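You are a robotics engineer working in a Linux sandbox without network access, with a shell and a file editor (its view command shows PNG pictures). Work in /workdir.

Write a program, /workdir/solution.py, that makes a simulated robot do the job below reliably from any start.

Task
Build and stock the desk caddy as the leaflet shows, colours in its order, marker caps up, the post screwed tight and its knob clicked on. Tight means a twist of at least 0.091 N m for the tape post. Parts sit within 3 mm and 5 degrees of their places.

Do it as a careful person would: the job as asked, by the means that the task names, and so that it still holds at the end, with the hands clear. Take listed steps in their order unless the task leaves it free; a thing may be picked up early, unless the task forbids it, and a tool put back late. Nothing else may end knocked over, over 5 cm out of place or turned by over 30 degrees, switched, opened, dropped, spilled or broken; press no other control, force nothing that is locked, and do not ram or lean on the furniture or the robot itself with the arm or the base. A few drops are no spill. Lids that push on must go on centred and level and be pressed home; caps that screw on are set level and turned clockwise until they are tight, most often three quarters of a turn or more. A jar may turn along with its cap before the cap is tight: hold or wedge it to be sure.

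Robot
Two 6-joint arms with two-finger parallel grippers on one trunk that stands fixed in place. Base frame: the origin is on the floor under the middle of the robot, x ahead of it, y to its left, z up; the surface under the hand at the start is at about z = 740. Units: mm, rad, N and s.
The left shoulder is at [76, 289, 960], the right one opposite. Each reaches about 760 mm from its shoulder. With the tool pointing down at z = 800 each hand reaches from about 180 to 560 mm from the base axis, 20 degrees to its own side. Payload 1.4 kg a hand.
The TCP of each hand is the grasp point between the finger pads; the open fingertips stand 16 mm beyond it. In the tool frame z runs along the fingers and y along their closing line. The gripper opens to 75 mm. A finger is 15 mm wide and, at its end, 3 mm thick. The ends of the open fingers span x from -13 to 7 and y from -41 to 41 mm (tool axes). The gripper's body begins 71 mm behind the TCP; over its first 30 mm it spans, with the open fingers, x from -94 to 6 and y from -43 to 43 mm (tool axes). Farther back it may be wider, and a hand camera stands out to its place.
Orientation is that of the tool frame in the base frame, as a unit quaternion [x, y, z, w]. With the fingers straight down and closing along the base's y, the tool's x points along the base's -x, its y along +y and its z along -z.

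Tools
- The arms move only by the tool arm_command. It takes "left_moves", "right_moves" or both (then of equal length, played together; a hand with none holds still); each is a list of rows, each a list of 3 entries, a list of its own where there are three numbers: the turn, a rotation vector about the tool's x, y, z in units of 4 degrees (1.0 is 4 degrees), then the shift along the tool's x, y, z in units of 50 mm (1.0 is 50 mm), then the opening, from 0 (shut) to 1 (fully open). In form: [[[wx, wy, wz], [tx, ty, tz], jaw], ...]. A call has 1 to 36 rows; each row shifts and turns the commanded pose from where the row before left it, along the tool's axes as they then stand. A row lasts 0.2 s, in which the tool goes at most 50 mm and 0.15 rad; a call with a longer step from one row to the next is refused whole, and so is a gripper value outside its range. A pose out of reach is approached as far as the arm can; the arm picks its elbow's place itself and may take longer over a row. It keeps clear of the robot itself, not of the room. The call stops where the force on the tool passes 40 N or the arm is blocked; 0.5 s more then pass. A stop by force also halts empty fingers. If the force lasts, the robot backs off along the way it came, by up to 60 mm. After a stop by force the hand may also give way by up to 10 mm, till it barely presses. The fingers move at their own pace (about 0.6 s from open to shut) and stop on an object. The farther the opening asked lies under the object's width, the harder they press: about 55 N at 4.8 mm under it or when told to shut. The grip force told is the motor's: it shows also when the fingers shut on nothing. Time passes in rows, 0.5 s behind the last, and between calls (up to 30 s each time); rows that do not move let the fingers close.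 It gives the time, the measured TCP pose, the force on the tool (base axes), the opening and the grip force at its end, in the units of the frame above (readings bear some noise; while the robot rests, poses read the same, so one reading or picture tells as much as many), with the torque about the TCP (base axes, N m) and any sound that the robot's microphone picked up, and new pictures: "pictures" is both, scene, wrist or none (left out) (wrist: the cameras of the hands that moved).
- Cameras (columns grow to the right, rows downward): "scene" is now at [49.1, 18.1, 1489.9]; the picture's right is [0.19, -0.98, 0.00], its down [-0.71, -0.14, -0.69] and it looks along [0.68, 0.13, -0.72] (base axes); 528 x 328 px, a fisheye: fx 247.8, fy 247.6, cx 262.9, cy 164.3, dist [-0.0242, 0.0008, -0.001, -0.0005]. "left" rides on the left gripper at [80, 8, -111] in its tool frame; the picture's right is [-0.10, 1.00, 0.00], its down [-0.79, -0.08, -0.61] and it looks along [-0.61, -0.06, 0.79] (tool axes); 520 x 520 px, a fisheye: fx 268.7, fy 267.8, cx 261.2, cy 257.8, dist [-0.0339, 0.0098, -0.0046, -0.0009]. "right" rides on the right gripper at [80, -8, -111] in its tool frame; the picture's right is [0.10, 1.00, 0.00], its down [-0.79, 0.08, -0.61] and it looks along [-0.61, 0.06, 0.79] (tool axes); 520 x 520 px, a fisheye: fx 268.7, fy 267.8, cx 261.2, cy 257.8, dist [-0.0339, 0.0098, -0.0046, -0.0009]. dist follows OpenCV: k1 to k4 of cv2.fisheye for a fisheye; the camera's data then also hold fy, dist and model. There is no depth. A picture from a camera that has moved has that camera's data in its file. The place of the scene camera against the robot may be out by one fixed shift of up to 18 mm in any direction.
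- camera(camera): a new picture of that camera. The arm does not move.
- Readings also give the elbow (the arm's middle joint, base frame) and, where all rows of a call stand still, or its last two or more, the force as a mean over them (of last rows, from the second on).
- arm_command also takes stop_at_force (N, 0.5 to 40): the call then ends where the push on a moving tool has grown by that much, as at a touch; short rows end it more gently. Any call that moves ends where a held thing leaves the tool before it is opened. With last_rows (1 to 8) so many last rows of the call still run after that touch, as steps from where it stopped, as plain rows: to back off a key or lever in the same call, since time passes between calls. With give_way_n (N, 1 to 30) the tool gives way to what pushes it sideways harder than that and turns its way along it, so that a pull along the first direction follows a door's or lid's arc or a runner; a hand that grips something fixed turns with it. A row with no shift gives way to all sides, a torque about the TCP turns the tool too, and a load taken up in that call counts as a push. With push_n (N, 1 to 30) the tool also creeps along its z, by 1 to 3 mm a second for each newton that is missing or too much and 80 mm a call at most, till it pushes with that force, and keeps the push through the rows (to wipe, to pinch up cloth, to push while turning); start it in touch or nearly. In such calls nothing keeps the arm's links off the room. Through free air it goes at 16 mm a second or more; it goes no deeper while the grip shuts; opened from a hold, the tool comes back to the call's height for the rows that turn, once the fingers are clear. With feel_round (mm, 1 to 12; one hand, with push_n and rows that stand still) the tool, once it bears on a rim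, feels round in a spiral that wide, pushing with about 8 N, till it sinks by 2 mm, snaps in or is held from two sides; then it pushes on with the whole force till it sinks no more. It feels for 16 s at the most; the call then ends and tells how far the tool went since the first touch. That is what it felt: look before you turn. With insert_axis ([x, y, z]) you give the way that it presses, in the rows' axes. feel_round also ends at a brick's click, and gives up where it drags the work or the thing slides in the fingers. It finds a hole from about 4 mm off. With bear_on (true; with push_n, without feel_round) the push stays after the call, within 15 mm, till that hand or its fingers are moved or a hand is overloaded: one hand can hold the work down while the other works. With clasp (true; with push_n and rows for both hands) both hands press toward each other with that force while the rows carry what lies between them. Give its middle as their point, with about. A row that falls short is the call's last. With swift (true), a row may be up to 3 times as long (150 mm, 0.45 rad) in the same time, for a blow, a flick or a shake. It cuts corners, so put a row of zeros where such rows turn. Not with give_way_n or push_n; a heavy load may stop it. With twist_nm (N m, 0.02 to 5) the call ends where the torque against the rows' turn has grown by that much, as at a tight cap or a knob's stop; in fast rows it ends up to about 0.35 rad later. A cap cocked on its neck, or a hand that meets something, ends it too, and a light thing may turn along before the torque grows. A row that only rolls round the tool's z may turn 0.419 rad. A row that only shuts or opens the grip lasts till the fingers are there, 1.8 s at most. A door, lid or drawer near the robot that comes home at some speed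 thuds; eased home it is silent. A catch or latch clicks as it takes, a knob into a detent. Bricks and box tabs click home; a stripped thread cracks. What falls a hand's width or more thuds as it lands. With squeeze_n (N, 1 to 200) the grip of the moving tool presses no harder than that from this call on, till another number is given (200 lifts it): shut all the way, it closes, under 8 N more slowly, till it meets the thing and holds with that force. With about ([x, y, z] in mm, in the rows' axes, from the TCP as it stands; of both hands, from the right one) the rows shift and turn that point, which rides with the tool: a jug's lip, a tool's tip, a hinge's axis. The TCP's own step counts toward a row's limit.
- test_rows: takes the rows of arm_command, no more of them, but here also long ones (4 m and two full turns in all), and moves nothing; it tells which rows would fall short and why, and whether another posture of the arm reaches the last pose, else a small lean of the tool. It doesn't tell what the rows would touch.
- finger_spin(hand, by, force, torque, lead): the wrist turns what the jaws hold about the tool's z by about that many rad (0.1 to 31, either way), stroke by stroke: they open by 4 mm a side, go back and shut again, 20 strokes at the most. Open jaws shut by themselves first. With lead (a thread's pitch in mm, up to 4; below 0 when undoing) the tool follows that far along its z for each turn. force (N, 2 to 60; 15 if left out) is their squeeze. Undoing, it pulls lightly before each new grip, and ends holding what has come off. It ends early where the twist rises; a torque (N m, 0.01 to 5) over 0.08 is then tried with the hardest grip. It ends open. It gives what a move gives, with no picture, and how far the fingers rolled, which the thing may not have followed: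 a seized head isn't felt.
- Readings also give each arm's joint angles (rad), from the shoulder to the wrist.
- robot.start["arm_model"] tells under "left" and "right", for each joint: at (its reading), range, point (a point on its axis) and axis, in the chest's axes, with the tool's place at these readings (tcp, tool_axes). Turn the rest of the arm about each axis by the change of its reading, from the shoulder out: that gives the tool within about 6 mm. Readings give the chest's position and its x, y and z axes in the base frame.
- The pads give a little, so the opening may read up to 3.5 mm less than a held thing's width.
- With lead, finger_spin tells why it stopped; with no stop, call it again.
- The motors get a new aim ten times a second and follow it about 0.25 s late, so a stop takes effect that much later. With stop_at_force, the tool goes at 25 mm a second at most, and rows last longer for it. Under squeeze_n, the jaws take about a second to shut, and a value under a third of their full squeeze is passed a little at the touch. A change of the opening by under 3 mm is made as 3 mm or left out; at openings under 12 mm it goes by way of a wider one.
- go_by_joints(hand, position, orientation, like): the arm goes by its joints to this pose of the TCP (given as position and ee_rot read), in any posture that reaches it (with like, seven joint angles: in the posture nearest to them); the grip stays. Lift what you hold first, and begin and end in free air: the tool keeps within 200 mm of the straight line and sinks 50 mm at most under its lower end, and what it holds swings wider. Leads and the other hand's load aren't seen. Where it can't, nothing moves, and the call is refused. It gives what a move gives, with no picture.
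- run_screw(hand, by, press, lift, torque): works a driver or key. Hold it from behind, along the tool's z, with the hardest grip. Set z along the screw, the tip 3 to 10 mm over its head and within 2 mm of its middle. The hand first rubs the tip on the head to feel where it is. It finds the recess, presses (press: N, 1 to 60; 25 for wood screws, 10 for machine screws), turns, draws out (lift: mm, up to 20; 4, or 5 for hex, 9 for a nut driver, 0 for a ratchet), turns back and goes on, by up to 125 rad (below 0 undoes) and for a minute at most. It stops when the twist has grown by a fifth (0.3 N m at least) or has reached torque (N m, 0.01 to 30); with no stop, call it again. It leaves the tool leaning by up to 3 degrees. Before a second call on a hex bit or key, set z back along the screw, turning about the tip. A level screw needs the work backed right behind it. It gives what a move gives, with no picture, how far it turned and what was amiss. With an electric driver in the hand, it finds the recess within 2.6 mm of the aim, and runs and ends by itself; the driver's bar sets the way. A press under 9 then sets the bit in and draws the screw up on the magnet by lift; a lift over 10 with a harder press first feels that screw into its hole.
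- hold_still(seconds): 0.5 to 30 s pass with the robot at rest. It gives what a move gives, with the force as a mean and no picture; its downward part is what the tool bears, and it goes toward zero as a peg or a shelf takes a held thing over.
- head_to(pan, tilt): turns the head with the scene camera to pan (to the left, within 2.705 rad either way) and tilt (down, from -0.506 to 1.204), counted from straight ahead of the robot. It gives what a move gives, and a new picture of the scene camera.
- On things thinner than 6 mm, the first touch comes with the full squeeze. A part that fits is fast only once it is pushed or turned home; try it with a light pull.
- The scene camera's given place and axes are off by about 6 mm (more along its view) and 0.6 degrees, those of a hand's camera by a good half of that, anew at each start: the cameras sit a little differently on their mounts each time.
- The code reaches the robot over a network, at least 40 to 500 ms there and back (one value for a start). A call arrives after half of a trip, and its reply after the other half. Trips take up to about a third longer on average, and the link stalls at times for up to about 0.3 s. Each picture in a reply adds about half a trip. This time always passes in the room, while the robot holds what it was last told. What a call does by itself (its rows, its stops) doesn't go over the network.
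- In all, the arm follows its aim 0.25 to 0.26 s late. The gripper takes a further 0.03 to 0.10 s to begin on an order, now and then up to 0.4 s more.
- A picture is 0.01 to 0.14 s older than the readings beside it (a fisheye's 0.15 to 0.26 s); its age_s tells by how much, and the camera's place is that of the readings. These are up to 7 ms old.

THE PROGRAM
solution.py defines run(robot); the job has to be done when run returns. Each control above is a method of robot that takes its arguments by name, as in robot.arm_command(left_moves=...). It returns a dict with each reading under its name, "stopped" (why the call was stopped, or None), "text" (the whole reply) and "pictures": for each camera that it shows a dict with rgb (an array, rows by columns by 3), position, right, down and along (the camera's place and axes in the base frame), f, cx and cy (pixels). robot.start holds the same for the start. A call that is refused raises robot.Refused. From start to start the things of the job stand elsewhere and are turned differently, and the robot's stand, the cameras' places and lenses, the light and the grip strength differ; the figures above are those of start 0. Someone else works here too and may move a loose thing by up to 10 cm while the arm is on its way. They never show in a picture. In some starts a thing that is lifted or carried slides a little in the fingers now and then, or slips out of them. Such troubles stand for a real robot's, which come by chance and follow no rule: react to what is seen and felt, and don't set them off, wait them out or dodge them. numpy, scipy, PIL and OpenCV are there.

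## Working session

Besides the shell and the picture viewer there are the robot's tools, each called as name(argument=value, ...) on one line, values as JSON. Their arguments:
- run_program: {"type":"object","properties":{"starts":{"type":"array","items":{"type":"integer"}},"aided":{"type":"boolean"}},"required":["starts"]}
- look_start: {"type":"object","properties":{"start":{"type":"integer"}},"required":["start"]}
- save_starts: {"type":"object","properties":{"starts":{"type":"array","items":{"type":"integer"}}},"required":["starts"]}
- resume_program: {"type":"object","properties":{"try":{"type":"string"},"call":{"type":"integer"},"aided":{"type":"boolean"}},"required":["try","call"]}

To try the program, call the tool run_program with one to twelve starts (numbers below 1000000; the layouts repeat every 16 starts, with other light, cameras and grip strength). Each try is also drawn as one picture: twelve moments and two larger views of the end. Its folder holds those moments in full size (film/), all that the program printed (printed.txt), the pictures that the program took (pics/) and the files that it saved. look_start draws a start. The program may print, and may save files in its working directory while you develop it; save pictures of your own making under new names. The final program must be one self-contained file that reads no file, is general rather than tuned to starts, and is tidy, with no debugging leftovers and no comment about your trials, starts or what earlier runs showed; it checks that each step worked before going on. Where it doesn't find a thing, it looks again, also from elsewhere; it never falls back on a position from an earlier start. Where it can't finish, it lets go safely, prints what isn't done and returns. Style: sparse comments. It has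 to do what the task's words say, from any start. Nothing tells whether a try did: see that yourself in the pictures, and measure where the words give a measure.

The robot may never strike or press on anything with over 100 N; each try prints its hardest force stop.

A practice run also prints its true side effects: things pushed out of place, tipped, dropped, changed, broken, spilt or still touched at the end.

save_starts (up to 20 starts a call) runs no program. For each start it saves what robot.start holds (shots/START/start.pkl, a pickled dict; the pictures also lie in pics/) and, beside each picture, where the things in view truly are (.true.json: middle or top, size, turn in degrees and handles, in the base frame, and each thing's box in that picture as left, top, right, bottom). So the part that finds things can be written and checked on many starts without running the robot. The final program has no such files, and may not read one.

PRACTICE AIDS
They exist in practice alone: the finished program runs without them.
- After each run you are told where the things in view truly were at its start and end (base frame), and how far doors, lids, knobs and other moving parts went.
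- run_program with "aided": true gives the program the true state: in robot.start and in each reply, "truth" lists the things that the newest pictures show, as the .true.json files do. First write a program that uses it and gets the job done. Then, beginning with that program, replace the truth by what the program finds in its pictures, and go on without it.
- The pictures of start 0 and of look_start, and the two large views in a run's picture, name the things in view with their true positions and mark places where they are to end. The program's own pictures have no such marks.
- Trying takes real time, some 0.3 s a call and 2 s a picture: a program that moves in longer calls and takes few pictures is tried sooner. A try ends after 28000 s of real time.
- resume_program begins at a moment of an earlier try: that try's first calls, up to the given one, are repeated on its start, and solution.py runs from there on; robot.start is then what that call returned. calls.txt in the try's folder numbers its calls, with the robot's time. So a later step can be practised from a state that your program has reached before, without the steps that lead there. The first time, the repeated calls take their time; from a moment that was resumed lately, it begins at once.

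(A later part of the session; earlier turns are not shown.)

View /workdir/tmp/a.png

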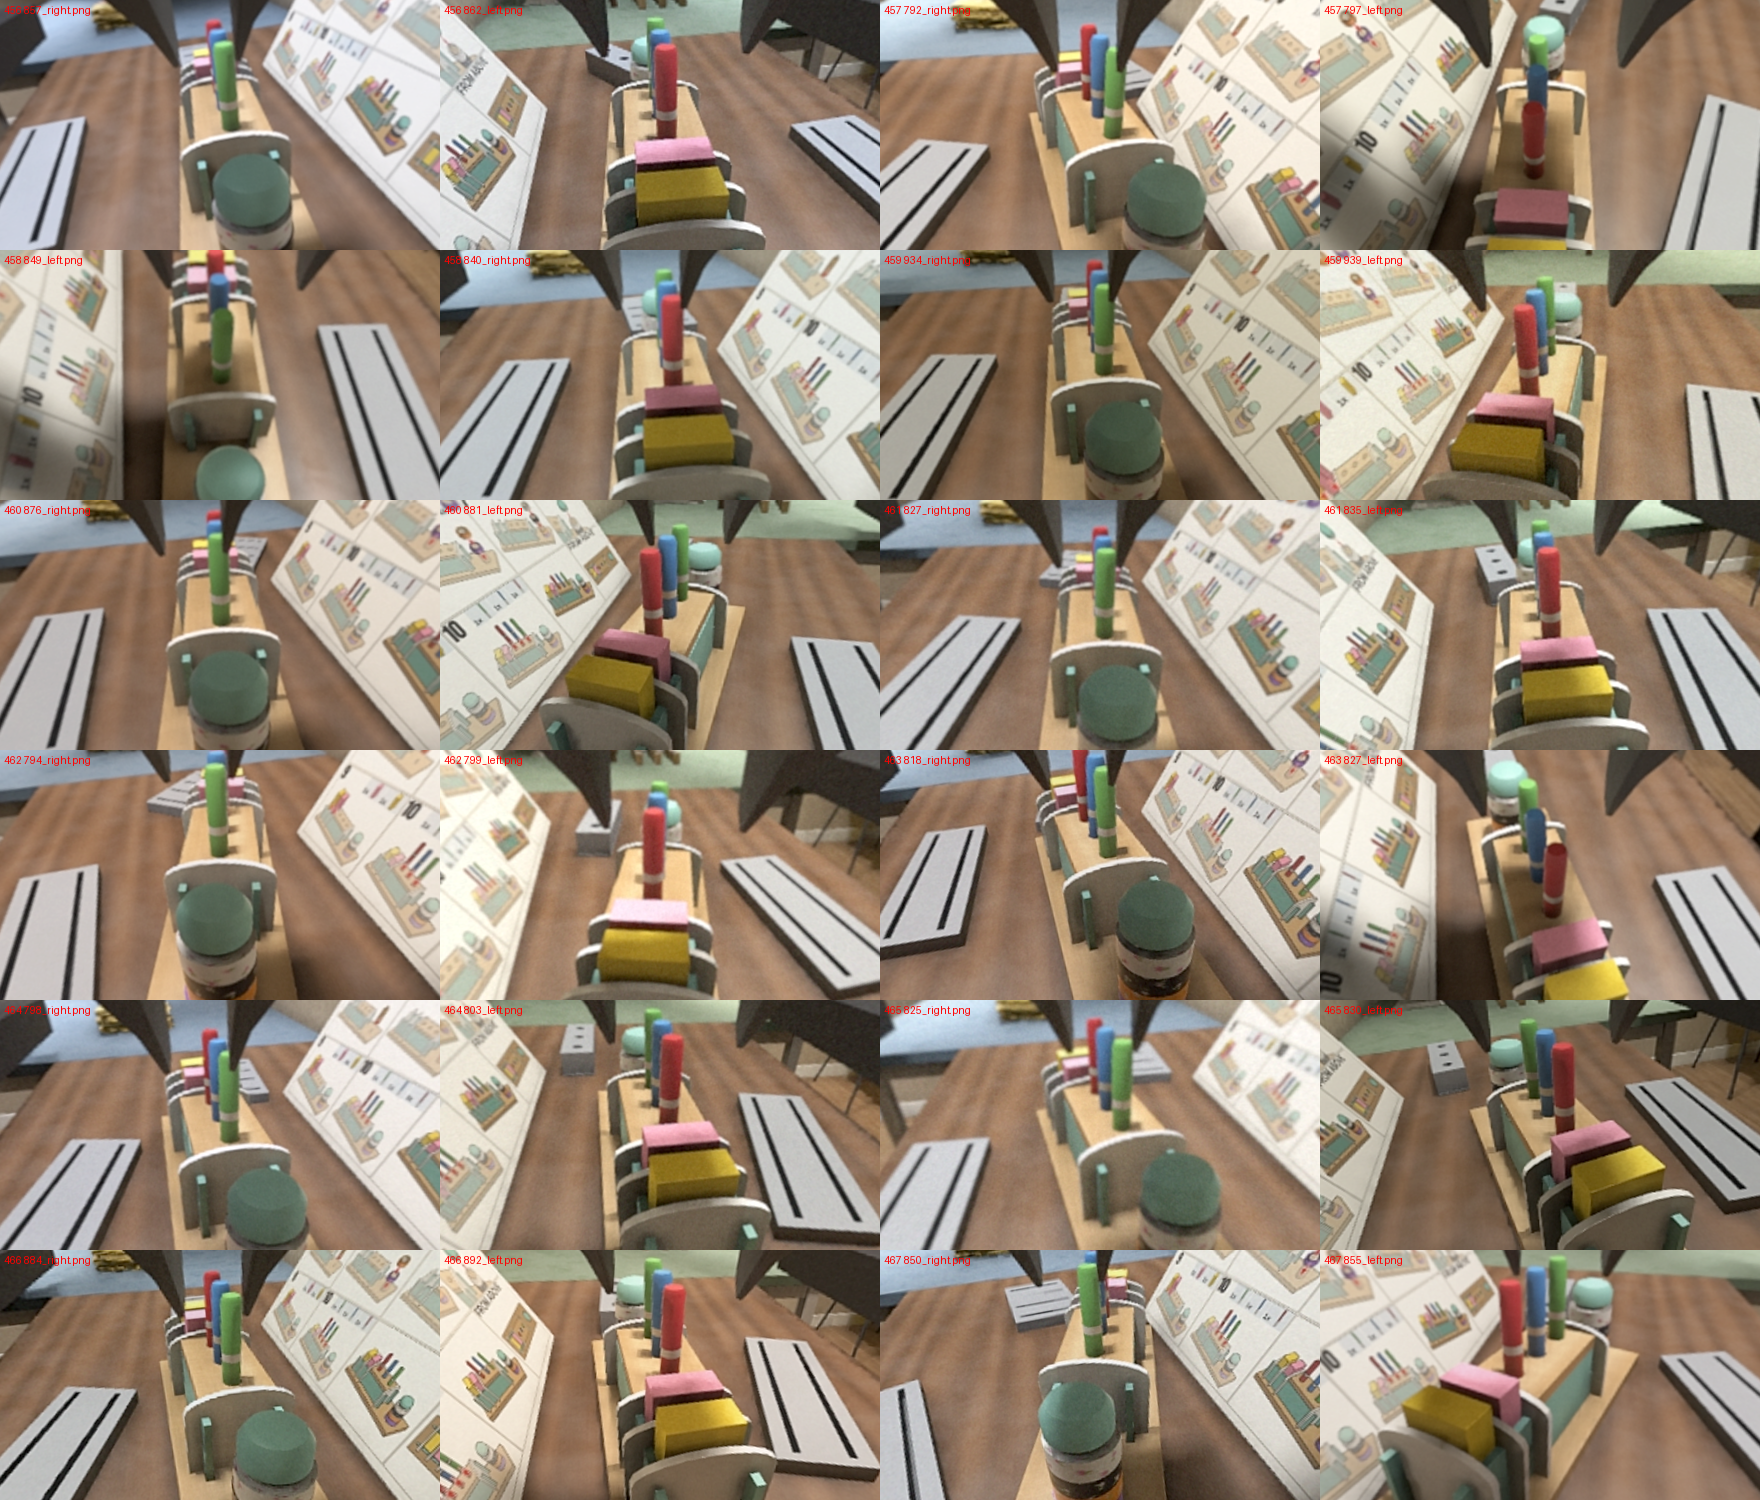

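```bash
cd /workdir; grep -nE "open\(|pickle|truth|#D|import |print\(|\.save|imwrite" solution.py; grep -nE "#" solution.py | wc -l; grep -niE "start [0-9]|trial|earlier run|practice" solution.py; python -m pyflakes solution.py 2>&1 | head; python -c "import solution; print(solution.run)"; head -30 solution.py
```

```text
2:from collections import namedtuple
3:from contextlib import suppress
4:from copy import copy
5:from functools import cache, cached_property
6:from itertools import permutations, product
8:import cv2
9:import numpy as np
10:from scipy.linalg import block_diag
11:from scipy.spatial import ConvexHull, cKDTree
12:from scipy.spatial.transform import Rotation
2384:            print("Giving up:", trouble)
2387:        print("Not done: " + (", ".join(undone) or "everything") if undone or not self.steps else "The caddy is built and stocked.")
2423:                print(f"The {arm.name} hand is not clear:", trouble)
19
python3.13: No module named pyflakes
<function run at 0x7f5d1bf58180>
"""Builds and stocks the desk caddy. Units: mm, rad, N."""
from collections import namedtuple
from contextlib import suppress
from copy import copy
from functools import cache, cached_property
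from itertools import permutations, product

import cv2
import numpy as np
from scipy.linalg import block_diag
from scipy.spatial import ConvexHull, cKDTree
from scipy.spatial.transform import Rotation

# ---------------------------------------------------------------- geometry

X, Y, Z = np.eye(3)
DEG = np.pi / 180


def rot(axis, angle):
    return cv2.Rodrigues(np.asarray(axis, float) * angle)[0]


def rotvec(R):
    return Rotation.from_matrix(R).as_rotvec()


def frame(p=(0, 0, 0), R=None):
    T = np.eye(4)
    T[:3, 3] = p
```

run_program(starts=[468,469,470,471,472,473,474,475,476,477,478,479])

```text
start 468: the program ran to its end; ended at 1729 s after 850 calls; force stops 0; side effects: none; picture: runs/063_start468/film.png
truly, at the start (base frame, mm): caddy base middle [473.0, 23.0, 753.0], turned -76.0 degrees; long caddy wall middle [305.0, 50.0, 772.0], turned -84.0 degrees; long caddy wall middle [346.0, 55.0, 772.0], turned -84.0 degrees; caddy cross wall middle [499.0, 388.0, 777.0], turned 4.0 degrees; caddy cross wall middle [502.0, 350.0, 777.0], turned 4.0 degrees; caddy cross wall middle [505.0, 312.0, 777.0], turned 4.0 degrees; caddy cross wall middle [507.0, 275.0, 777.0], turned 4.0 degrees; marker plate middle [329.0, 331.0, 748.0], turned -155.0 degrees; red felt marker middle [499.0, -262.0, 805.0], turned -97.0 degrees; blue felt marker middle [511.0, -171.0, 805.0], turned -97.0 degrees; green felt marker middle [505.0, -216.0, 805.0], turned -97.0 degrees; yellow memo block middle [600.0, 333.0, 779.0], turned 58.0 degrees; pink memo block middle [323.0, 201.0, 779.0], turned 88.0 degrees; purple tape roll middle [724.0, -217.0, 747.0], turned 99.0 degrees; orange tape roll middle [375.0, -244.0, 747.0], turned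 -53.0 degrees; black tape roll middle [275.0, -138.0, 747.0], turned -121.0 degrees
truly, at the end (base frame, mm): caddy base middle [468.0, 19.0, 753.0], turned -79.0 degrees; long caddy wall middle [485.0, 61.0, 775.0], turned -79.0 degrees; long caddy wall middle [436.0, 51.0, 776.0], turned -79.0 degrees; caddy cross wall middle [444.0, 136.0, 787.0], turned 12.0 degrees; caddy cross wall middle [450.0, 108.0, 787.0], turned 11.0 degrees; caddy cross wall middle [456.0, 79.0, 787.0], turned 11.0 degrees; caddy cross wall middle [477.0, -24.0, 787.0], turned 11.0 degrees; marker plate middle [466.0, 28.0, 806.0], turned 102.0 degrees; red felt marker middle [460.0, 59.0, 815.0], turned 12.0 degrees; blue felt marker middle [466.0, 27.0, 816.0], turned -139.0 degrees; green felt marker middle [472.0, -3.0, 815.0], turned -169.0 degrees; yellow memo block middle [447.0, 123.0, 793.0], turned -78.0 degrees; pink memo block middle [453.0, 93.0, 793.0], turned 102.0 degrees; purple tape roll middle [489.0, -85.0, 761.0], turned 106.0 degrees; orange tape roll middle [489.0, -85.0, 776.0], turned -42.0 degrees; black tape roll middle [489.0, -84.0, 791.0], turned -36.0 degrees
The caddy is built and stocked.

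start 469: the program ran to its end; ended at 1767 s after 769 calls; force stops 0; side effects: none; picture: runs/063_start469/film.png
truly, at the start (base frame, mm): caddy base middle [487.0, 33.0, 753.0], turned -83.0 degrees; long caddy wall middle [317.0, 101.0, 772.0], turned -96.0 degrees; long caddy wall middle [359.0, 96.0, 772.0], turned -96.0 degrees; caddy cross wall middle [560.0, 366.0, 777.0], turned 10.0 degrees; caddy cross wall middle [566.0, 328.0, 777.0], turned 10.0 degrees; caddy cross wall middle [573.0, 291.0, 777.0], turned 10.0 degrees; caddy cross wall middle [579.0, 254.0, 777.0], turned 10.0 degrees; marker plate middle [389.0, 292.0, 748.0], turned 51.0 degrees; red felt marker middle [411.0, -251.0, 805.0], turned -103.0 degrees; blue felt marker middle [432.0, -161.0, 805.0], turned -103.0 degrees; green felt marker middle [422.0, -206.0, 805.0], turned -103.0 degrees; yellow memo block middle [298.0, 263.0, 779.0], turned 20.0 degrees; pink memo block middle [323.0, 394.0, 779.0], turned 65.0 degrees; purple tape roll middle [397.0, -329.0, 747.0], turned 179.0 degrees; orange tape roll middle [590.0, -306.0, 747.0], turned 111.0 degrees; black tape roll middle [315.0, -243.0, 747.0], turned -81.0 degrees
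truly, at the end (base frame, mm): caddy base middle [487.0, 32.0, 753.0], turned -84.0 degrees; long caddy wall middle [507.0, 72.0, 775.0], turned -84.0 degrees; long caddy wall middle [458.0, 66.0, 776.0], turned -84.0 degrees; caddy cross wall middle [474.0, 150.0, 787.0], turned 6.0 degrees; caddy cross wall middle [477.0, 121.0, 787.0], turned 6.0 degrees; caddy cross wall middle [480.0, 92.0, 787.0], turned 6.0 degrees; caddy cross wall middle [492.0, -13.0, 787.0], turned 7.0 degrees; marker plate middle [485.0, 39.0, 806.0], turned -83.0 degrees; red felt marker middle [481.0, 71.0, 815.0], turned -158.0 degrees; blue felt marker middle [485.0, 39.0, 816.0], turned -55.0 degrees; green felt marker middle [489.0, 7.0, 815.0], turned -144.0 degrees; yellow memo block middle [475.0, 136.0, 793.0], turned -84.0 degrees; pink memo block middle [478.0, 107.0, 793.0], turned -84.0 degrees; purple tape roll middle [498.0, -74.0, 761.0], turned 155.0 degrees; orange tape roll middle [499.0, -74.0, 776.0], turned 136.0 degrees; black tape roll middle [499.0, -73.0, 791.0], turned 119.0 degrees
The caddy is built and stocked.

start 470: the program ran to its end; ended at 1405 s after 773 calls; force stops 0; side effects: none; picture: runs/063_start470/film.png
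truly, at the start (base frame, mm): caddy base middle [485.0, 99.0, 753.0], turned -83.0 degrees; long caddy wall middle [290.0, 134.0, 772.0], turned -79.0 degrees; long caddy wall middle [331.0, 142.0, 772.0], turned -79.0 degrees; caddy cross wall middle [414.0, 409.0, 777.0], turned 27.0 degrees; caddy cross wall middle [431.0, 375.0, 777.0], turned 27.0 degrees; caddy cross wall middle [448.0, 341.0, 777.0], turned 27.0 degrees; caddy cross wall middle [466.0, 307.0, 777.0], turned 27.0 degrees; marker plate middle [290.0, 461.0, 748.0], turned -31.0 degrees; red felt marker middle [530.0, -216.0, 805.0], turned -90.0 degrees; blue felt marker middle [530.0, -124.0, 805.0], turned -90.0 degrees; green felt marker middle [530.0, -170.0, 805.0], turned -90.0 degrees; yellow memo block middle [310.0, 306.0, 779.0], turned -141.0 degrees; pink memo block middle [636.0, 432.0, 779.0], turned -93.0 degrees; purple tape roll middle [354.0, -86.0, 747.0], turned 179.0 degrees; orange tape roll middle [281.0, -94.0, 747.0], turned 48.0 degrees; black tape roll middle [656.0, -209.0, 747.0], turned -94.0 degrees
truly, at the end (base frame, mm): caddy base middle [483.0, 98.0, 753.0], turned -85.0 degrees; long caddy wall middle [454.0, 132.0, 776.0], turned -85.0 degrees; caddy cross wall middle [487.0, 53.0, 787.0], turned 6.0 degrees; caddy cross wall middle [477.0, 158.0, 787.0], turned 5.0 degrees; caddy cross wall middle [474.0, 187.0, 787.0], turned 5.0 degrees; caddy cross wall middle [472.0, 216.0, 787.0], turned 5.0 degrees; marker plate middle [482.0, 105.0, 806.0], turned -84.0 degrees; red felt marker middle [479.0, 137.0, 815.0], turned 6.0 degrees; blue felt marker middle [482.0, 105.0, 815.0], turned -129.0 degrees; green felt marker middle [485.0, 73.0, 816.0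], turned -129.0 degrees; yellow memo block middle [472.0, 201.0, 793.0], turned -84.0 degrees; pink memo block middle [475.0, 172.0, 793.0], turned -84.0 degrees; purple tape roll middle [494.0, -8.0, 761.0], turned -179.0 degrees; orange tape roll middle [494.0, -7.0, 776.0], turned -7.0 degrees; black tape roll middle [494.0, -8.0, 791.0], turned -144.0 degrees; white tape roll middle [494.0, -7.0, 806.0], turned -171.0 degrees
The caddy is built and stocked.

start 471: the program ran to its end; ended at 1659 s after 869 calls; force stops 0; side effects: none; picture: runs/063_start471/film.png
truly, at the start (base frame, mm): caddy base middle [544.0, -81.0, 753.0], turned -87.0 degrees; long caddy wall middle [367.0, 44.0, 772.0], turned -98.0 degrees; long caddy wall middle [409.0, 38.0, 772.0], turned -98.0 degrees; caddy cross wall middle [549.0, 266.0, 777.0], turned -3.0 degrees; caddy cross wall middle [547.0, 228.0, 777.0], turned -3.0 degrees; caddy cross wall middle [545.0, 190.0, 777.0], turned -3.0 degrees; caddy cross wall middle [544.0, 152.0, 777.0], turned -3.0 degrees; marker plate middle [647.0, 325.0, 748.0], turned 90.0 degrees; red felt marker middle [551.0, -367.0, 805.0], turned -78.0 degrees; blue felt marker middle [532.0, -277.0, 805.0], turned -78.0 degrees; green felt marker middle [542.0, -322.0, 805.0], turned -78.0 degrees; yellow memo block middle [455.0, 193.0, 779.0], turned 136.0 degrees; pink memo block middle [305.0, 233.0, 779.0], turned -168.0 degrees; purple tape roll middle [313.0, -372.0, 747.0], turned 59.0 degrees; orange tape roll middle [426.0, -177.0, 747.0], turned -135.0 degrees; black tape roll middle [355.0, -293.0, 747.0], turned 63.0 degrees
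truly, at the end (base frame, mm): caddy base middle [545.0, -79.0, 753.0], turned -87.0 degrees; long caddy wall middle [568.0, -40.0, 775.0], turned -87.0 degrees; long caddy wall middle [518.0, -43.0, 775.0], turned -87.0 degrees; caddy cross wall middle [539.0, 39.0, 787.0], turned 3.0 degrees; caddy cross wall middle [540.0, 11.0, 787.0], turned 3.0 degrees; caddy cross wall middle [542.0, -18.0, 787.0], turned 3.0 degrees; caddy cross wall middle [547.0, -123.0, 787.0], turned -177.0 degrees; marker plate middle [544.0, -70.0, 806.0], turned 93.0 degrees; red felt marker middle [543.0, -38.0, 816.0], turned 33.0 degrees; blue felt marker middle [545.0, -70.0, 815.0], turned -12.0 degrees; green felt marker middle [546.0, -102.0, 816.0], turned -12.0 degrees; yellow memo block middle [539.0, 25.0, 793.0], turned 93.0 degrees; pink memo block middle [540.0, -4.0, 793.0], turned 93.0 degrees; purple tape roll middle [551.0, -186.0, 761.0], turned -11.0 degrees; orange tape roll middle [552.0, -185.0, 776.0], turned -174.0 degrees; black tape roll middle [552.0, -185.0, 791.0], turned 65.0 degrees
The caddy is built and stocked.

start 472: the program ran to its end; ended at 1516 s after 807 calls; force stops 0; side effects: none; picture: runs/063_start472/film.png
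truly, at the start (base frame, mm): caddy base middle [421.0, -34.0, 753.0], turned -95.0 degrees; long caddy wall middle [214.0, 20.0, 772.0], turned -88.0 degrees; long caddy wall middle [256.0, 22.0, 772.0], turned -88.0 degrees; caddy cross wall middle [455.0, 337.0, 777.0], turned 0.0 degrees; caddy cross wall middle [455.0, 299.0, 777.0], turned 0.0 degrees; caddy cross wall middle [455.0, 261.0, 777.0], turned 0.0 degrees; caddy cross wall middle [455.0, 223.0, 777.0], turned 0.0 degrees; marker plate middle [334.0, 339.0, 748.0], turned -119.0 degrees; red felt marker middle [450.0, -307.0, 805.0], turned -61.0 degrees; blue felt marker middle [406.0, -226.0, 805.0], turned -61.0 degrees; green felt marker middle [428.0, -266.0, 805.0], turned -61.0 degrees; yellow memo block middle [462.0, 153.0, 779.0], turned 74.0 degrees; pink memo block middle [326.0, 234.0, 779.0], turned 129.0 degrees; purple tape roll middle [300.0, -345.0, 747.0], turned -26.0 degrees; orange tape roll middle [234.0, -218.0, 747.0], turned 55.0 degrees; black tape roll middle [420.0, -396.0, 747.0], turned -134.0 degrees
truly, at the end (base frame, mm): caddy base middle [419.0, -36.0, 753.0], turned -96.0 degrees; long caddy wall middle [398.0, 4.0, 775.0], turned -96.0 degrees; long caddy wall middle [448.0, -1.0, 775.0], turned -96.0 degrees; caddy cross wall middle [415.0, -80.0, 787.0], turned -6.0 degrees; caddy cross wall middle [426.0, 25.0, 787.0], turned -6.0 degrees; caddy cross wall middle [429.0, 54.0, 787.0], turned -6.0 degrees; caddy cross wall middle [432.0, 82.0, 787.0], turned -6.0 degrees; marker plate middle [421.0, -27.0, 806.0], turned 84.0 degrees; red felt marker middle [424.0, 5.0, 816.0], turned 69.0 degrees; blue felt marker middle [420.0, -27.0, 816.0],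 turned 24.0 degrees; green felt marker middle [418.0, -59.0, 816.0], turned 84.0 degrees; yellow memo block middle [429.0, 68.0, 793.0], turned -96.0 degrees; pink memo block middle [426.0, 38.0, 793.0], turned 84.0 degrees; purple tape roll middle [409.0, -142.0, 761.0], turned -34.0 degrees; orange tape roll middle [408.0, -142.0, 776.0], turned -12.0 degrees; black tape roll middle [408.0, -141.0, 791.0], turned -142.0 degrees
The caddy is built and stocked.

start 473: the program ran to its end; ended at 1402 s after 763 calls; force stops 0; side effects: none; picture: runs/063_start473/film.png
truly, at the start (base frame, mm): caddy base middle [493.0, 114.0, 753.0], turned -85.0 degrees; long caddy wall middle [310.0, 95.0, 772.0], turned -108.0 degrees; long caddy wall middle [350.0, 82.0, 772.0], turned -108.0 degrees; caddy cross wall middle [554.0, 414.0, 777.0], turned 15.0 degrees; caddy cross wall middle [564.0, 378.0, 777.0], turned 15.0 degrees; caddy cross wall middle [573.0, 341.0, 777.0], turned 15.0 degrees; caddy cross wall middle [583.0, 304.0, 777.0], turned 15.0 degrees; marker plate middle [351.0, 409.0, 748.0], turned -107.0 degrees; red felt marker middle [496.0, -246.0, 805.0], turned -101.0 degrees; blue felt marker middle [513.0, -156.0, 805.0], turned -101.0 degrees; green felt marker middle [505.0, -201.0, 805.0], turned -101.0 degrees; yellow memo block middle [280.0, 234.0, 779.0], turned 56.0 degrees; pink memo block middle [406.0, 296.0, 779.0], turned -2.0 degrees; purple tape roll middle [264.0, -151.0, 747.0], turned 111.0 degrees; orange tape roll middle [298.0, -239.0, 747.0], turned -26.0 degrees; black tape roll middle [333.0, -105.0, 747.0], turned 96.0 degrees
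truly, at the end (base frame, mm): caddy base middle [500.0, 105.0, 753.0], turned -83.0 degrees; long caddy wall middle [520.0, 146.0, 775.0], turned -83.0 degrees; long caddy wall middle [470.0, 140.0, 775.0], turned -83.0 degrees; caddy cross wall middle [486.0, 224.0, 787.0], turned 7.0 degrees; caddy cross wall middle [489.0, 195.0, 787.0], turned 7.0 degrees; caddy cross wall middle [492.0, 166.0, 787.0], turned 7.0 degrees; caddy cross wall middle [505.0, 62.0, 787.0], turned 7.0 degrees; marker plate middle [499.0, 114.0, 806.0], turned 97.0 degrees; red felt marker middle [495.0, 146.0, 816.0], turned -128.0 degrees; blue felt marker middle [498.0, 114.0, 815.0], turned -128.0 degrees; green felt marker middle [502.0, 83.0, 816.0], turned -143.0 degrees; yellow memo block middle [488.0, 208.0, 793.0], turned 97.0 degrees; pink memo block middle [491.0, 181.0, 793.0], turned -84.0 degrees; black tape roll middle [513.0, 0.0, 791.0], turned 70.0 degrees; white tape roll middle [512.0, 0.0, 806.0], turned 148.0 degrees; post knob middle [512.0, 0.0, 829.0], turned -114.0 degrees
The caddy is built and stocked.

start 474: the program ran to its end; ended at 1413 s after 418 calls; force stops 0; side effects: none; picture: runs/063_start474/film.png
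truly, at the start (base frame, mm): caddy base middle [437.0, 44.0, 753.0], turned 84.0 degrees; long caddy wall middle [268.0, 89.0, 772.0], turned -97.0 degrees; long caddy wall middle [310.0, 83.0, 772.0], turned -97.0 degrees; caddy cross wall middle [461.0, 385.0, 777.0], turned 4.0 degrees; caddy cross wall middle [464.0, 347.0, 777.0], turned 4.0 degrees; caddy cross wall middle [466.0, 309.0, 777.0], turned 4.0 degrees; caddy cross wall middle [468.0, 271.0, 777.0], turned 4.0 degrees; marker plate middle [254.0, 288.0, 748.0], turned 47.0 degrees; red felt marker middle [426.0, -322.0, 805.0], turned -90.0 degrees; blue felt marker middle [425.0, -230.0, 805.0], turned -90.0 degrees; green felt marker middle [426.0, -276.0, 805.0], turned -90.0 degrees; yellow memo block middle [191.0, 102.0, 779.0], turned 175.0 degrees; pink memo block middle [295.0, 414.0, 779.0], turned -31.0 degrees; purple tape roll middle [341.0, -228.0, 747.0], turned 69.0 degrees; orange tape roll middle [328.0, -92.0, 747.0], turned 122.0 degrees; black tape roll middle [509.0, -352.0, 747.0], turned 114.0 degrees
truly, at the end (base frame, mm): caddy base middle [438.0, 45.0, 753.0], turned 84.0 degrees; long caddy wall middle [459.0, 5.0, 776.0], turned 84.0 degrees; long caddy wall middle [409.0, 10.0, 775.0], turned 84.0 degrees; caddy cross wall middle [443.0, 88.0, 787.0], turned -6.0 degrees; caddy cross wall middle [432.0, -16.0, 787.0], turned -6.0 degrees; caddy cross wall middle [428.0, -45.0, 787.0], turned -6.0 degrees; caddy cross wall middle [425.0, -74.0, 787.0], turned -6.0 degrees; marker plate middle [436.0, 36.0, 806.0], turned -96.0 degrees; red felt marker middle [426.0, -322.0, 805.0], turned -90.0 degrees; blue felt marker middle [425.0, -230.0, 805.0], turned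 -90.0 degrees; green felt marker middle [426.0, -276.0, 805.0], turned -90.0 degrees; yellow memo block middle [191.0, 102.0, 779.0], turned 175.0 degrees; pink memo block middle [295.0, 414.0, 779.0], turned -31.0 degrees; purple tape roll middle [341.0, -228.0, 747.0], turned 69.0 degrees; orange tape roll middle [328.0, -92.0, 747.0], turned 122.0 degrees; black tape roll middle [509.0, -352.0, 747.0], turned 114.0 degrees
Giving up: no hand can bring the post
Not done: post, purple roll, orange roll, black roll, white roll, knob, yellow memo, pink memo, red marker, blue marker, green marker

start 475: the program ran to its end; ended at 1516 s after 844 calls; force stops 0; side effects: none; picture: runs/063_start475/film.png
truly, at the start (base frame, mm): caddy base middle [534.0, -22.0, 753.0], turned -93.0 degrees; long caddy wall middle [359.0, 13.0, 772.0], turned -100.0 degrees; long caddy wall middle [400.0, 5.0, 772.0], turned -100.0 degrees; caddy cross wall middle [581.0, 320.0, 777.0], turned -9.0 degrees; caddy cross wall middle [575.0, 283.0, 777.0], turned -9.0 degrees; caddy cross wall middle [569.0, 245.0, 777.0], turned -9.0 degrees; caddy cross wall middle [563.0, 207.0, 777.0], turned -9.0 degrees; marker plate middle [413.0, 336.0, 748.0], turned -29.0 degrees; red felt marker middle [544.0, -382.0, 805.0], turned -88.0 degrees; blue felt marker middle [541.0, -290.0, 805.0], turned -88.0 degrees; green felt marker middle [543.0, -336.0, 805.0], turned -88.0 degrees; yellow memo block middle [361.0, 223.0, 779.0], turned 83.0 degrees; pink memo block middle [301.0, 333.0, 779.0], turned 121.0 degrees; purple tape roll middle [462.0, -374.0, 747.0], turned -65.0 degrees; orange tape roll middle [315.0, -313.0, 747.0], turned 59.0 degrees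; black tape roll middle [320.0, -436.0, 747.0], turned 131.0 degrees
truly, at the end (base frame, mm): caddy base middle [532.0, -22.0, 753.0], turned -95.0 degrees; long caddy wall middle [560.0, 12.0, 775.0], turned -95.0 degrees; long caddy wall middle [510.0, 17.0, 776.0], turned -95.0 degrees; caddy cross wall middle [527.0, -67.0, 787.0], turned -5.0 degrees; caddy cross wall middle [537.0, 38.0, 787.0], turned -5.0 degrees; caddy cross wall middle [540.0, 67.0, 787.0], turned -5.0 degrees; caddy cross wall middle [543.0, 96.0, 787.0], turned -5.0 degrees; marker plate middle [532.0, -14.0, 806.0], turned -95.0 degrees; red felt marker middle [535.0, 18.0, 815.0], turned 40.0 degrees; blue felt marker middle [532.0, -14.0, 816.0], turned -20.0 degrees; green felt marker middle [529.0, -46.0, 815.0], turned -6.0 degrees; yellow memo block middle [541.0, 82.0, 793.0], turned 85.0 degrees; pink memo block middle [538.0, 53.0, 793.0], turned 85.0 degrees; purple tape roll middle [522.0, -128.0, 761.0], turned -25.0 degrees; orange tape roll middle [522.0, -128.0, 776.0], turned -21.0 degrees; black tape roll middle [522.0, -128.0, 791.0], turned 47.0 degrees
The caddy is built and stocked.

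start 476: the program ran to its end; ended at 1665 s after 788 calls; force stops 0; side effects: none; picture: runs/063_start476/film.png
truly, at the start (base frame, mm): caddy base middle [467.0, 129.0, 753.0], turned -99.0 degrees; long caddy wall middle [297.0, 164.0, 772.0], turned -90.0 degrees; long caddy wall middle [339.0, 164.0, 772.0], turned -90.0 degrees; caddy cross wall middle [574.0, 472.0, 777.0], turned -27.0 degrees; caddy cross wall middle [556.0, 438.0, 777.0], turned -27.0 degrees; caddy cross wall middle [539.0, 404.0, 777.0], turned -27.0 degrees; caddy cross wall middle [522.0, 370.0, 777.0], turned -27.0 degrees; marker plate middle [315.0, 489.0, 748.0], turned 155.0 degrees; red felt marker middle [512.0, -199.0, 805.0], turned -96.0 degrees; blue felt marker middle [521.0, -107.0, 805.0], turned -96.0 degrees; green felt marker middle [517.0, -153.0, 805.0], turned -96.0 degrees; yellow memo block middle [346.0, 336.0, 779.0], turned 64.0 degrees; pink memo block middle [422.0, 421.0, 779.0], turned 11.0 degrees; purple tape roll middle [330.0, -302.0, 747.0], turned 13.0 degrees; orange tape roll middle [319.0, -94.0, 747.0], turned -61.0 degrees; black tape roll middle [428.0, -181.0, 747.0], turned 136.0 degrees
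truly, at the end (base frame, mm): caddy base middle [467.0, 127.0, 753.0], turned -99.0 degrees; long caddy wall middle [497.0, 160.0, 775.0], turned -99.0 degrees; long caddy wall middle [448.0, 168.0, 775.0], turned -99.0 degrees; caddy cross wall middle [460.0, 83.0, 787.0], turned -9.0 degrees; caddy cross wall middle [477.0, 187.0, 787.0], turned -9.0 degrees; caddy cross wall middle [481.0, 216.0, 787.0], turned -9.0 degrees; caddy cross wall middle [486.0, 245.0, 787.0], turned -9.0 degrees; marker plate middle [469.0, 135.0, 806.0], turned -99.0 degrees; red felt marker middle [473.0, 166.0, 815.0], turned -128.0 degrees; blue felt marker middle [468.0, 135.0, 815.0], turned -113.0 degrees; green felt marker middle [464.0, 103.0, 815.0], turned -144.0 degrees; yellow memo block middle [482.0, 229.0, 793.0], turned 81.0 degrees; pink memo block middle [478.0, 203.0, 793.0], turned 81.0 degrees; purple tape roll middle [450.0, 22.0, 761.0], turned -57.0 degrees; orange tape roll middle [450.0, 23.0, 776.0], turned 111.0 degrees; black tape roll middle [451.0, 22.0, 791.0], turned -24.0 degrees
The caddy is built and stocked.

start 477: the program ran to its end; ended at 1686 s after 769 calls; force stops 0; side effects: none; picture: runs/063_start477/film.png
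truly, at the start (base frame, mm): caddy base middle [470.0, -36.0, 753.0], turned -95.0 degrees; long caddy wall middle [311.0, 0.0, 772.0], turned -105.0 degrees; long caddy wall middle [351.0, -11.0, 772.0], turned -105.0 degrees; caddy cross wall middle [506.0, 322.0, 777.0], turned -20.0 degrees; caddy cross wall middle [493.0, 286.0, 777.0], turned -20.0 degrees; caddy cross wall middle [480.0, 250.0, 777.0], turned -20.0 degrees; caddy cross wall middle [467.0, 215.0, 777.0], turned -20.0 degrees; marker plate middle [304.0, 196.0, 748.0], turned 120.0 degrees; red felt marker middle [500.0, -315.0, 805.0], turned -84.0 degrees; blue felt marker middle [491.0, -223.0, 805.0], turned -84.0 degrees; green felt marker middle [496.0, -269.0, 805.0], turned -84.0 degrees; yellow memo block middle [327.0, 391.0, 779.0], turned 177.0 degrees; pink memo block middle [471.0, 137.0, 779.0], turned 93.0 degrees; purple tape roll middle [435.0, -416.0, 747.0], turned 69.0 degrees; orange tape roll middle [346.0, -177.0, 747.0], turned 179.0 degrees; black tape roll middle [275.0, -279.0, 747.0], turned 70.0 degrees
truly, at the end (base frame, mm): caddy base middle [470.0, -36.0, 753.0], turned -96.0 degrees; long caddy wall middle [499.0, -1.0, 775.0], turned -95.0 degrees; long caddy wall middle [449.0, 3.0, 775.0], turned -95.0 degrees; caddy cross wall middle [481.0, 82.0, 787.0], turned -5.0 degrees; caddy cross wall middle [479.0, 53.0, 787.0], turned -5.0 degrees; caddy cross wall middle [476.0, 24.0, 787.0], turned -5.0 degrees; caddy cross wall middle [466.0, -81.0, 787.0], turned -5.0 degrees; marker plate middle [471.0, -29.0, 806.0], turned 85.0 degrees; red felt marker middle [473.0, 4.0, 816.0], turned -20.0 degrees; blue felt marker middle [471.0, -28.0,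 816.0], turned 24.0 degrees; green felt marker middle [468.0, -61.0, 815.0], turned -20.0 degrees; yellow memo block middle [480.0, 67.0, 793.0], turned -96.0 degrees; pink memo block middle [477.0, 39.0, 793.0], turned 85.0 degrees; purple tape roll middle [460.0, -143.0, 761.0], turned 63.0 degrees; orange tape roll middle [461.0, -142.0, 776.0], turned 115.0 degrees; black tape roll middle [461.0, -143.0, 791.0], turned 35.0 degrees
The caddy is built and stocked.

start 478: the program ran to its end; ended at 1423 s after 766 calls; force stops 0; side effects: none; picture: runs/063_start478/film.png
truly, at the start (base frame, mm): caddy base middle [465.0, 97.0, 753.0], turned -101.0 degrees; long caddy wall middle [298.0, 74.0, 772.0], turned -85.0 degrees; long caddy wall middle [340.0, 77.0, 772.0], turned -85.0 degrees; caddy cross wall middle [520.0, 412.0, 777.0], turned -38.0 degrees; caddy cross wall middle [496.0, 382.0, 777.0], turned -38.0 degrees; caddy cross wall middle [473.0, 352.0, 777.0], turned -38.0 degrees; caddy cross wall middle [449.0, 322.0, 777.0], turned -38.0 degrees; marker plate middle [329.0, 405.0, 748.0], turned -171.0 degrees; red felt marker middle [496.0, -200.0, 805.0], turned -101.0 degrees; blue felt marker middle [513.0, -110.0, 805.0], turned -101.0 degrees; green felt marker middle [504.0, -155.0, 805.0], turned -101.0 degrees; yellow memo block middle [339.0, 230.0, 779.0], turned 161.0 degrees; pink memo block middle [255.0, 282.0, 779.0], turned 170.0 degrees; purple tape roll middle [345.0, -190.0, 747.0], turned 10.0 degrees; orange tape roll middle [413.0, -198.0, 747.0], turned -175.0 degrees; black tape roll middle [397.0, -118.0, 747.0], turned 152.0 degrees
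truly, at the end (base frame, mm): caddy base middle [464.0, 100.0, 753.0], turned -102.0 degrees; long caddy wall middle [448.0, 142.0, 775.0], turned -102.0 degrees; caddy cross wall middle [483.0, 188.0, 787.0], turned -12.0 degrees; caddy cross wall middle [489.0, 216.0, 787.0], turned -12.0 degrees; caddy cross wall middle [477.0, 159.0, 787.0], turned -12.0 degrees; caddy cross wall middle [454.0, 57.0, 787.0], turned -12.0 degrees; marker plate middle [465.0, 107.0, 806.0], turned 78.0 degrees; red felt marker middle [472.0, 139.0, 815.0], turned -132.0 degrees; blue felt marker middle [465.0, 107.0, 815.0], turned -147.0 degrees; green felt marker middle [458.0, 76.0, 815.0], turned -177.0 degrees; yellow memo block middle [485.0, 201.0, 793.0], turned 78.0 degrees; pink memo block middle [479.0, 174.0, 793.0], turned 78.0 degrees; purple tape roll middle [442.0, -4.0, 761.0], turned 46.0 degrees; orange tape roll middle [443.0, -4.0, 776.0], turned 53.0 degrees; black tape roll middle [442.0, -3.0, 791.0], turned -129.0 degrees; white tape roll middle [443.0, -3.0, 806.0], turned -167.0 degrees
The caddy is built and stocked.

start 479: the program ran to its end; ended at 1521 s after 791 calls; force stops 0; side effects: none; picture: runs/063_start479/film.png
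truly, at the start (base frame, mm): caddy base middle [424.0, 69.0, 753.0], turned -87.0 degrees; long caddy wall middle [244.0, 158.0, 772.0], turned -91.0 degrees; long caddy wall middle [286.0, 157.0, 772.0], turned -91.0 degrees; caddy cross wall middle [439.0, 368.0, 777.0], turned -9.0 degrees; caddy cross wall middle [433.0, 331.0, 777.0], turned -9.0 degrees; caddy cross wall middle [427.0, 293.0, 777.0], turned -9.0 degrees; caddy cross wall middle [421.0, 256.0, 777.0], turned -9.0 degrees; marker plate middle [307.0, 377.0, 748.0], turned 88.0 degrees; red felt marker middle [439.0, -235.0, 805.0], turned -86.0 degrees; blue felt marker middle [433.0, -143.0, 805.0], turned -86.0 degrees; green felt marker middle [436.0, -189.0, 805.0], turned -86.0 degrees; yellow memo block middle [217.0, 305.0, 779.0], turned 131.0 degrees; pink memo block middle [534.0, 298.0, 779.0], turned -103.0 degrees; purple tape roll middle [233.0, -322.0, 747.0], turned -95.0 degrees; orange tape roll middle [214.0, -194.0, 747.0], turned -89.0 degrees; black tape roll middle [361.0, -171.0, 747.0], turned 171.0 degrees
truly, at the end (base frame, mm): caddy base middle [421.0, 64.0, 753.0], turned -88.0 degrees; long caddy wall middle [394.0, 100.0, 775.0], turned -88.0 degrees; caddy cross wall middle [422.0, 19.0, 787.0], turned 2.0 degrees; caddy cross wall middle [419.0, 124.0, 787.0], turned 2.0 degrees; caddy cross wall middle [418.0, 154.0, 787.0], turned 2.0 degrees; caddy cross wall middle [417.0, 183.0, 787.0], turned 2.0 degrees; marker plate middle [421.0, 71.0, 806.0], turned -88.0 degrees; red felt marker middle [420.0, 103.0, 815.0], turned -133.0 degrees; blue felt marker middle [421.0, 72.0, 816.0], turned -148.0 degrees; green felt marker middle [421.0, 39.0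, 815.0], turned -163.0 degrees; yellow memo block middle [417.0, 168.0, 793.0], turned 92.0 degrees; pink memo block middle [418.0, 138.0, 793.0], turned 92.0 degrees; purple tape roll middle [425.0, -43.0, 761.0], turned -62.0 degrees; orange tape roll middle [425.0, -42.0, 776.0], turned -132.0 degrees; black tape roll middle [425.0, -42.0, 791.0], turned -172.0 degrees; white tape roll middle [425.0, -42.0, 806.0], turned -134.0 degrees
The caddy is built and stocked.
```

```bash
cd /workdir; ls runs/063_start474 runs/063_start474/film; tail -170 runs/063_start474/calls.txt | cut -c1-170; ls runs/063_start474/pics | tail -60
```

```text
runs/063_start474:
calls.txt
film
film.png
pics
printed.txt
solution.py

runs/063_start474/film:
00_0s.png
01_75s.png
02_156s.png
03_287s.png
04_431s.png
05_591s.png
06_748s.png
07_874s.png
08_1001s.png
09_1191s.png
10_1317s.png
11_1413s.png
249 669.5 s arm_command
250 672.1 s arm_command
251 673.2 s go_by_joints
252 677.0 s arm_command
253 678.1 s arm_command
254 679.6 s go_by_joints
255 690.3 s arm_command
256 695.6 s arm_command
257 696.7 s arm_command
258 698.3 s go_by_joints
259 708.1 s arm_command
260 711.4 s arm_command
261 712.6 s arm_command
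262 714.2 s go_by_joints
263 717.0 s arm_command
264 717.4 s camera
265 748.0 s camera
266 749.5 s go_by_joints
267 757.8 s arm_command
268 759.1 s arm_command
269 760.3 s arm_command
270 761.7 s go_by_joints
271 764.3 s arm_command
272 765.4 s arm_command
273 766.8 s go_by_joints
274 769.4 s arm_command
275 770.5 s arm_command
276 771.9 s go_by_joints
277 780.0 s arm_command
278 780.4 s camera
279 811.0 s camera
280 812.6 s go_by_joints
281 820.9 s arm_command
282 822.2 s arm_command
283 823.4 s arm_command
284 824.8 s go_by_joints
285 827.5 s arm_command
286 828.7 s arm_command
287 830.2 s go_by_joints
288 832.7 s arm_command
289 833.8 s arm_command
290 835.3 s go_by_joints
291 843.4 s arm_command
292 843.7 s camera
293 874.3 s camera
294 876.0 s go_by_joints
295 884.3 s arm_command
296 885.6 s arm_command
297 886.7 s arm_command
298 888.1 s go_by_joints
299 890.7 s arm_command
300 891.9 s arm_command
301 893.3 s go_by_joints
302 895.9 s arm_command
303 897.0 s arm_command
304 898.5 s go_by_joints
305 906.5 s arm_command
306 907.0 s camera
307 937.6 s camera
308 939.2 s go_by_joints
309 947.5 s arm_command
310 948.8 s arm_command
311 950.0 s arm_command
312 951.5 s go_by_joints
313 954.0 s arm_command
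314 955.1 s arm_command
315 956.6 s go_by_joints
316 959.2 s arm_command
317 960.3 s arm_command
318 961.8 s go_by_joints
319 969.8 s arm_command
320 970.2 s camera
321 1000.9 s camera
322 1002.5 s go_by_joints
323 1010.7 s arm_command
324 1012.0 s arm_command
325 1013.1 s arm_command
326 1014.7 s go_by_joints
327 1017.2 s arm_command
328 1018.4 s arm_command
329 1019.8 s go_by_joints
330 1022.3 s arm_command
331 1023.5 s arm_command
332 1025.0 s go_by_joints
333 1033.0 s arm_command
334 1033.4 s camera
335 1064.1 s camera
336 1065.6 s go_by_joints
337 1073.9 s arm_command
338 1075.2 s arm_command
339 1076.3 s arm_command
340 1077.8 s go_by_joints
341 1080.3 s arm_command
342 1081.5 s arm_command
343 1083.0 s go_by_joints
344 1085.5 s arm_command
345 1086.6 s arm_command
346 1088.1 s go_by_joints
347 1096.3 s arm_command
348 1096.7 s camera
349 1127.3 s camera
350 1128.8 s go_by_joints
351 1137.1 s arm_command
352 1138.5 s arm_command
353 1139.6 s arm_command
354 1141.1 s go_by_joints
355 1143.6 s arm_command
356 1144.8 s arm_command
357 1146.2 s go_by_joints
358 1148.8 s arm_command
359 1149.9 s arm_command
360 1151.4 s go_by_joints
361 1159.5 s arm_command
362 1159.9 s camera
363 1190.5 s camera
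364 1192.1 s go_by_joints
365 1200.4 s arm_command
366 1201.7 s arm_command
367 1202.8 s arm_command
368 1204.3 s go_by_joints
369 1206.9 s arm_command
370 1208.0 s arm_command
371 1209.5 s go_by_joints
372 1212.1 s arm_command
373 1213.2 s arm_command
374 1214.7 s go_by_joints
375 1222.7 s arm_command
376 1223.1 s camera
377 1253.7 s camera
378 1255.3 s go_by_joints
379 1263.6 s arm_command
380 1264.9 s arm_command
381 1266.0 s arm_command
382 1267.4 s go_by_joints
383 1270.0 s arm_command
384 1271.1 s arm_command
385 1272.5 s go_by_joints
386 1275.1 s arm_command
387 1276.2 s arm_command
388 1277.7 s go_by_joints
389 1285.9 s arm_command
390 1286.2 s camera
391 1316.8 s camera
392 1318.4 s go_by_joints
393 1326.7 s arm_command
394 1328.0 s arm_command
395 1329.1 s arm_command
396 1330.7 s go_by_joints
397 1333.0 s arm_command
398 1334.2 s arm_command
399 1335.6 s go_by_joints
400 1338.2 s arm_command
401 1339.3 s arm_command
402 1340.8 s go_by_joints
403 1348.8 s arm_command
404 1349.2 s camera
405 1379.8 s camera
406 1381.4 s go_by_joints
407 1389.7 s arm_command
408 1391.0 s arm_command
409 1392.2 s arm_command
410 1393.7 s go_by_joints
411 1396.2 s arm_command
412 1397.3 s arm_command
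413 1398.7 s go_by_joints
414 1401.3 s arm_command
415 1402.4 s arm_command
416 1403.8 s go_by_joints
417 1411.9 s arm_command
418 1412.3 s camera
373_scene.json
373_scene.png
377_left.json
377_left.png
380_left.json
380_left.png
383_left.json
383_left.png
386_scene.json
386_scene.png
387_scene.json
387_scene.png
391_left.json
391_left.png
394_left.json
394_left.png
397_left.json
397_left.png
400_scene.json
400_scene.png
401_scene.json
401_scene.png
405_left.json
405_left.png
408_left.json
408_left.png
411_left.json
411_left.png
414_scene.json
414_scene.png
415_scene.json
415_scene.png
419_left.json
419_left.png
422_left.json
422_left.png
425_left.json
425_left.png
428_scene.json
428_scene.png
429_scene.json
429_scene.png
433_left.json
433_left.png
436_left.json
436_left.png
439_left.json
439_left.png
442_scene.json
442_scene.png
443_scene.json
443_scene.png
447_left.json
447_left.png
450_left.json
450_left.png
453_left.json
453_left.png
456_scene.json
456_scene.png
```

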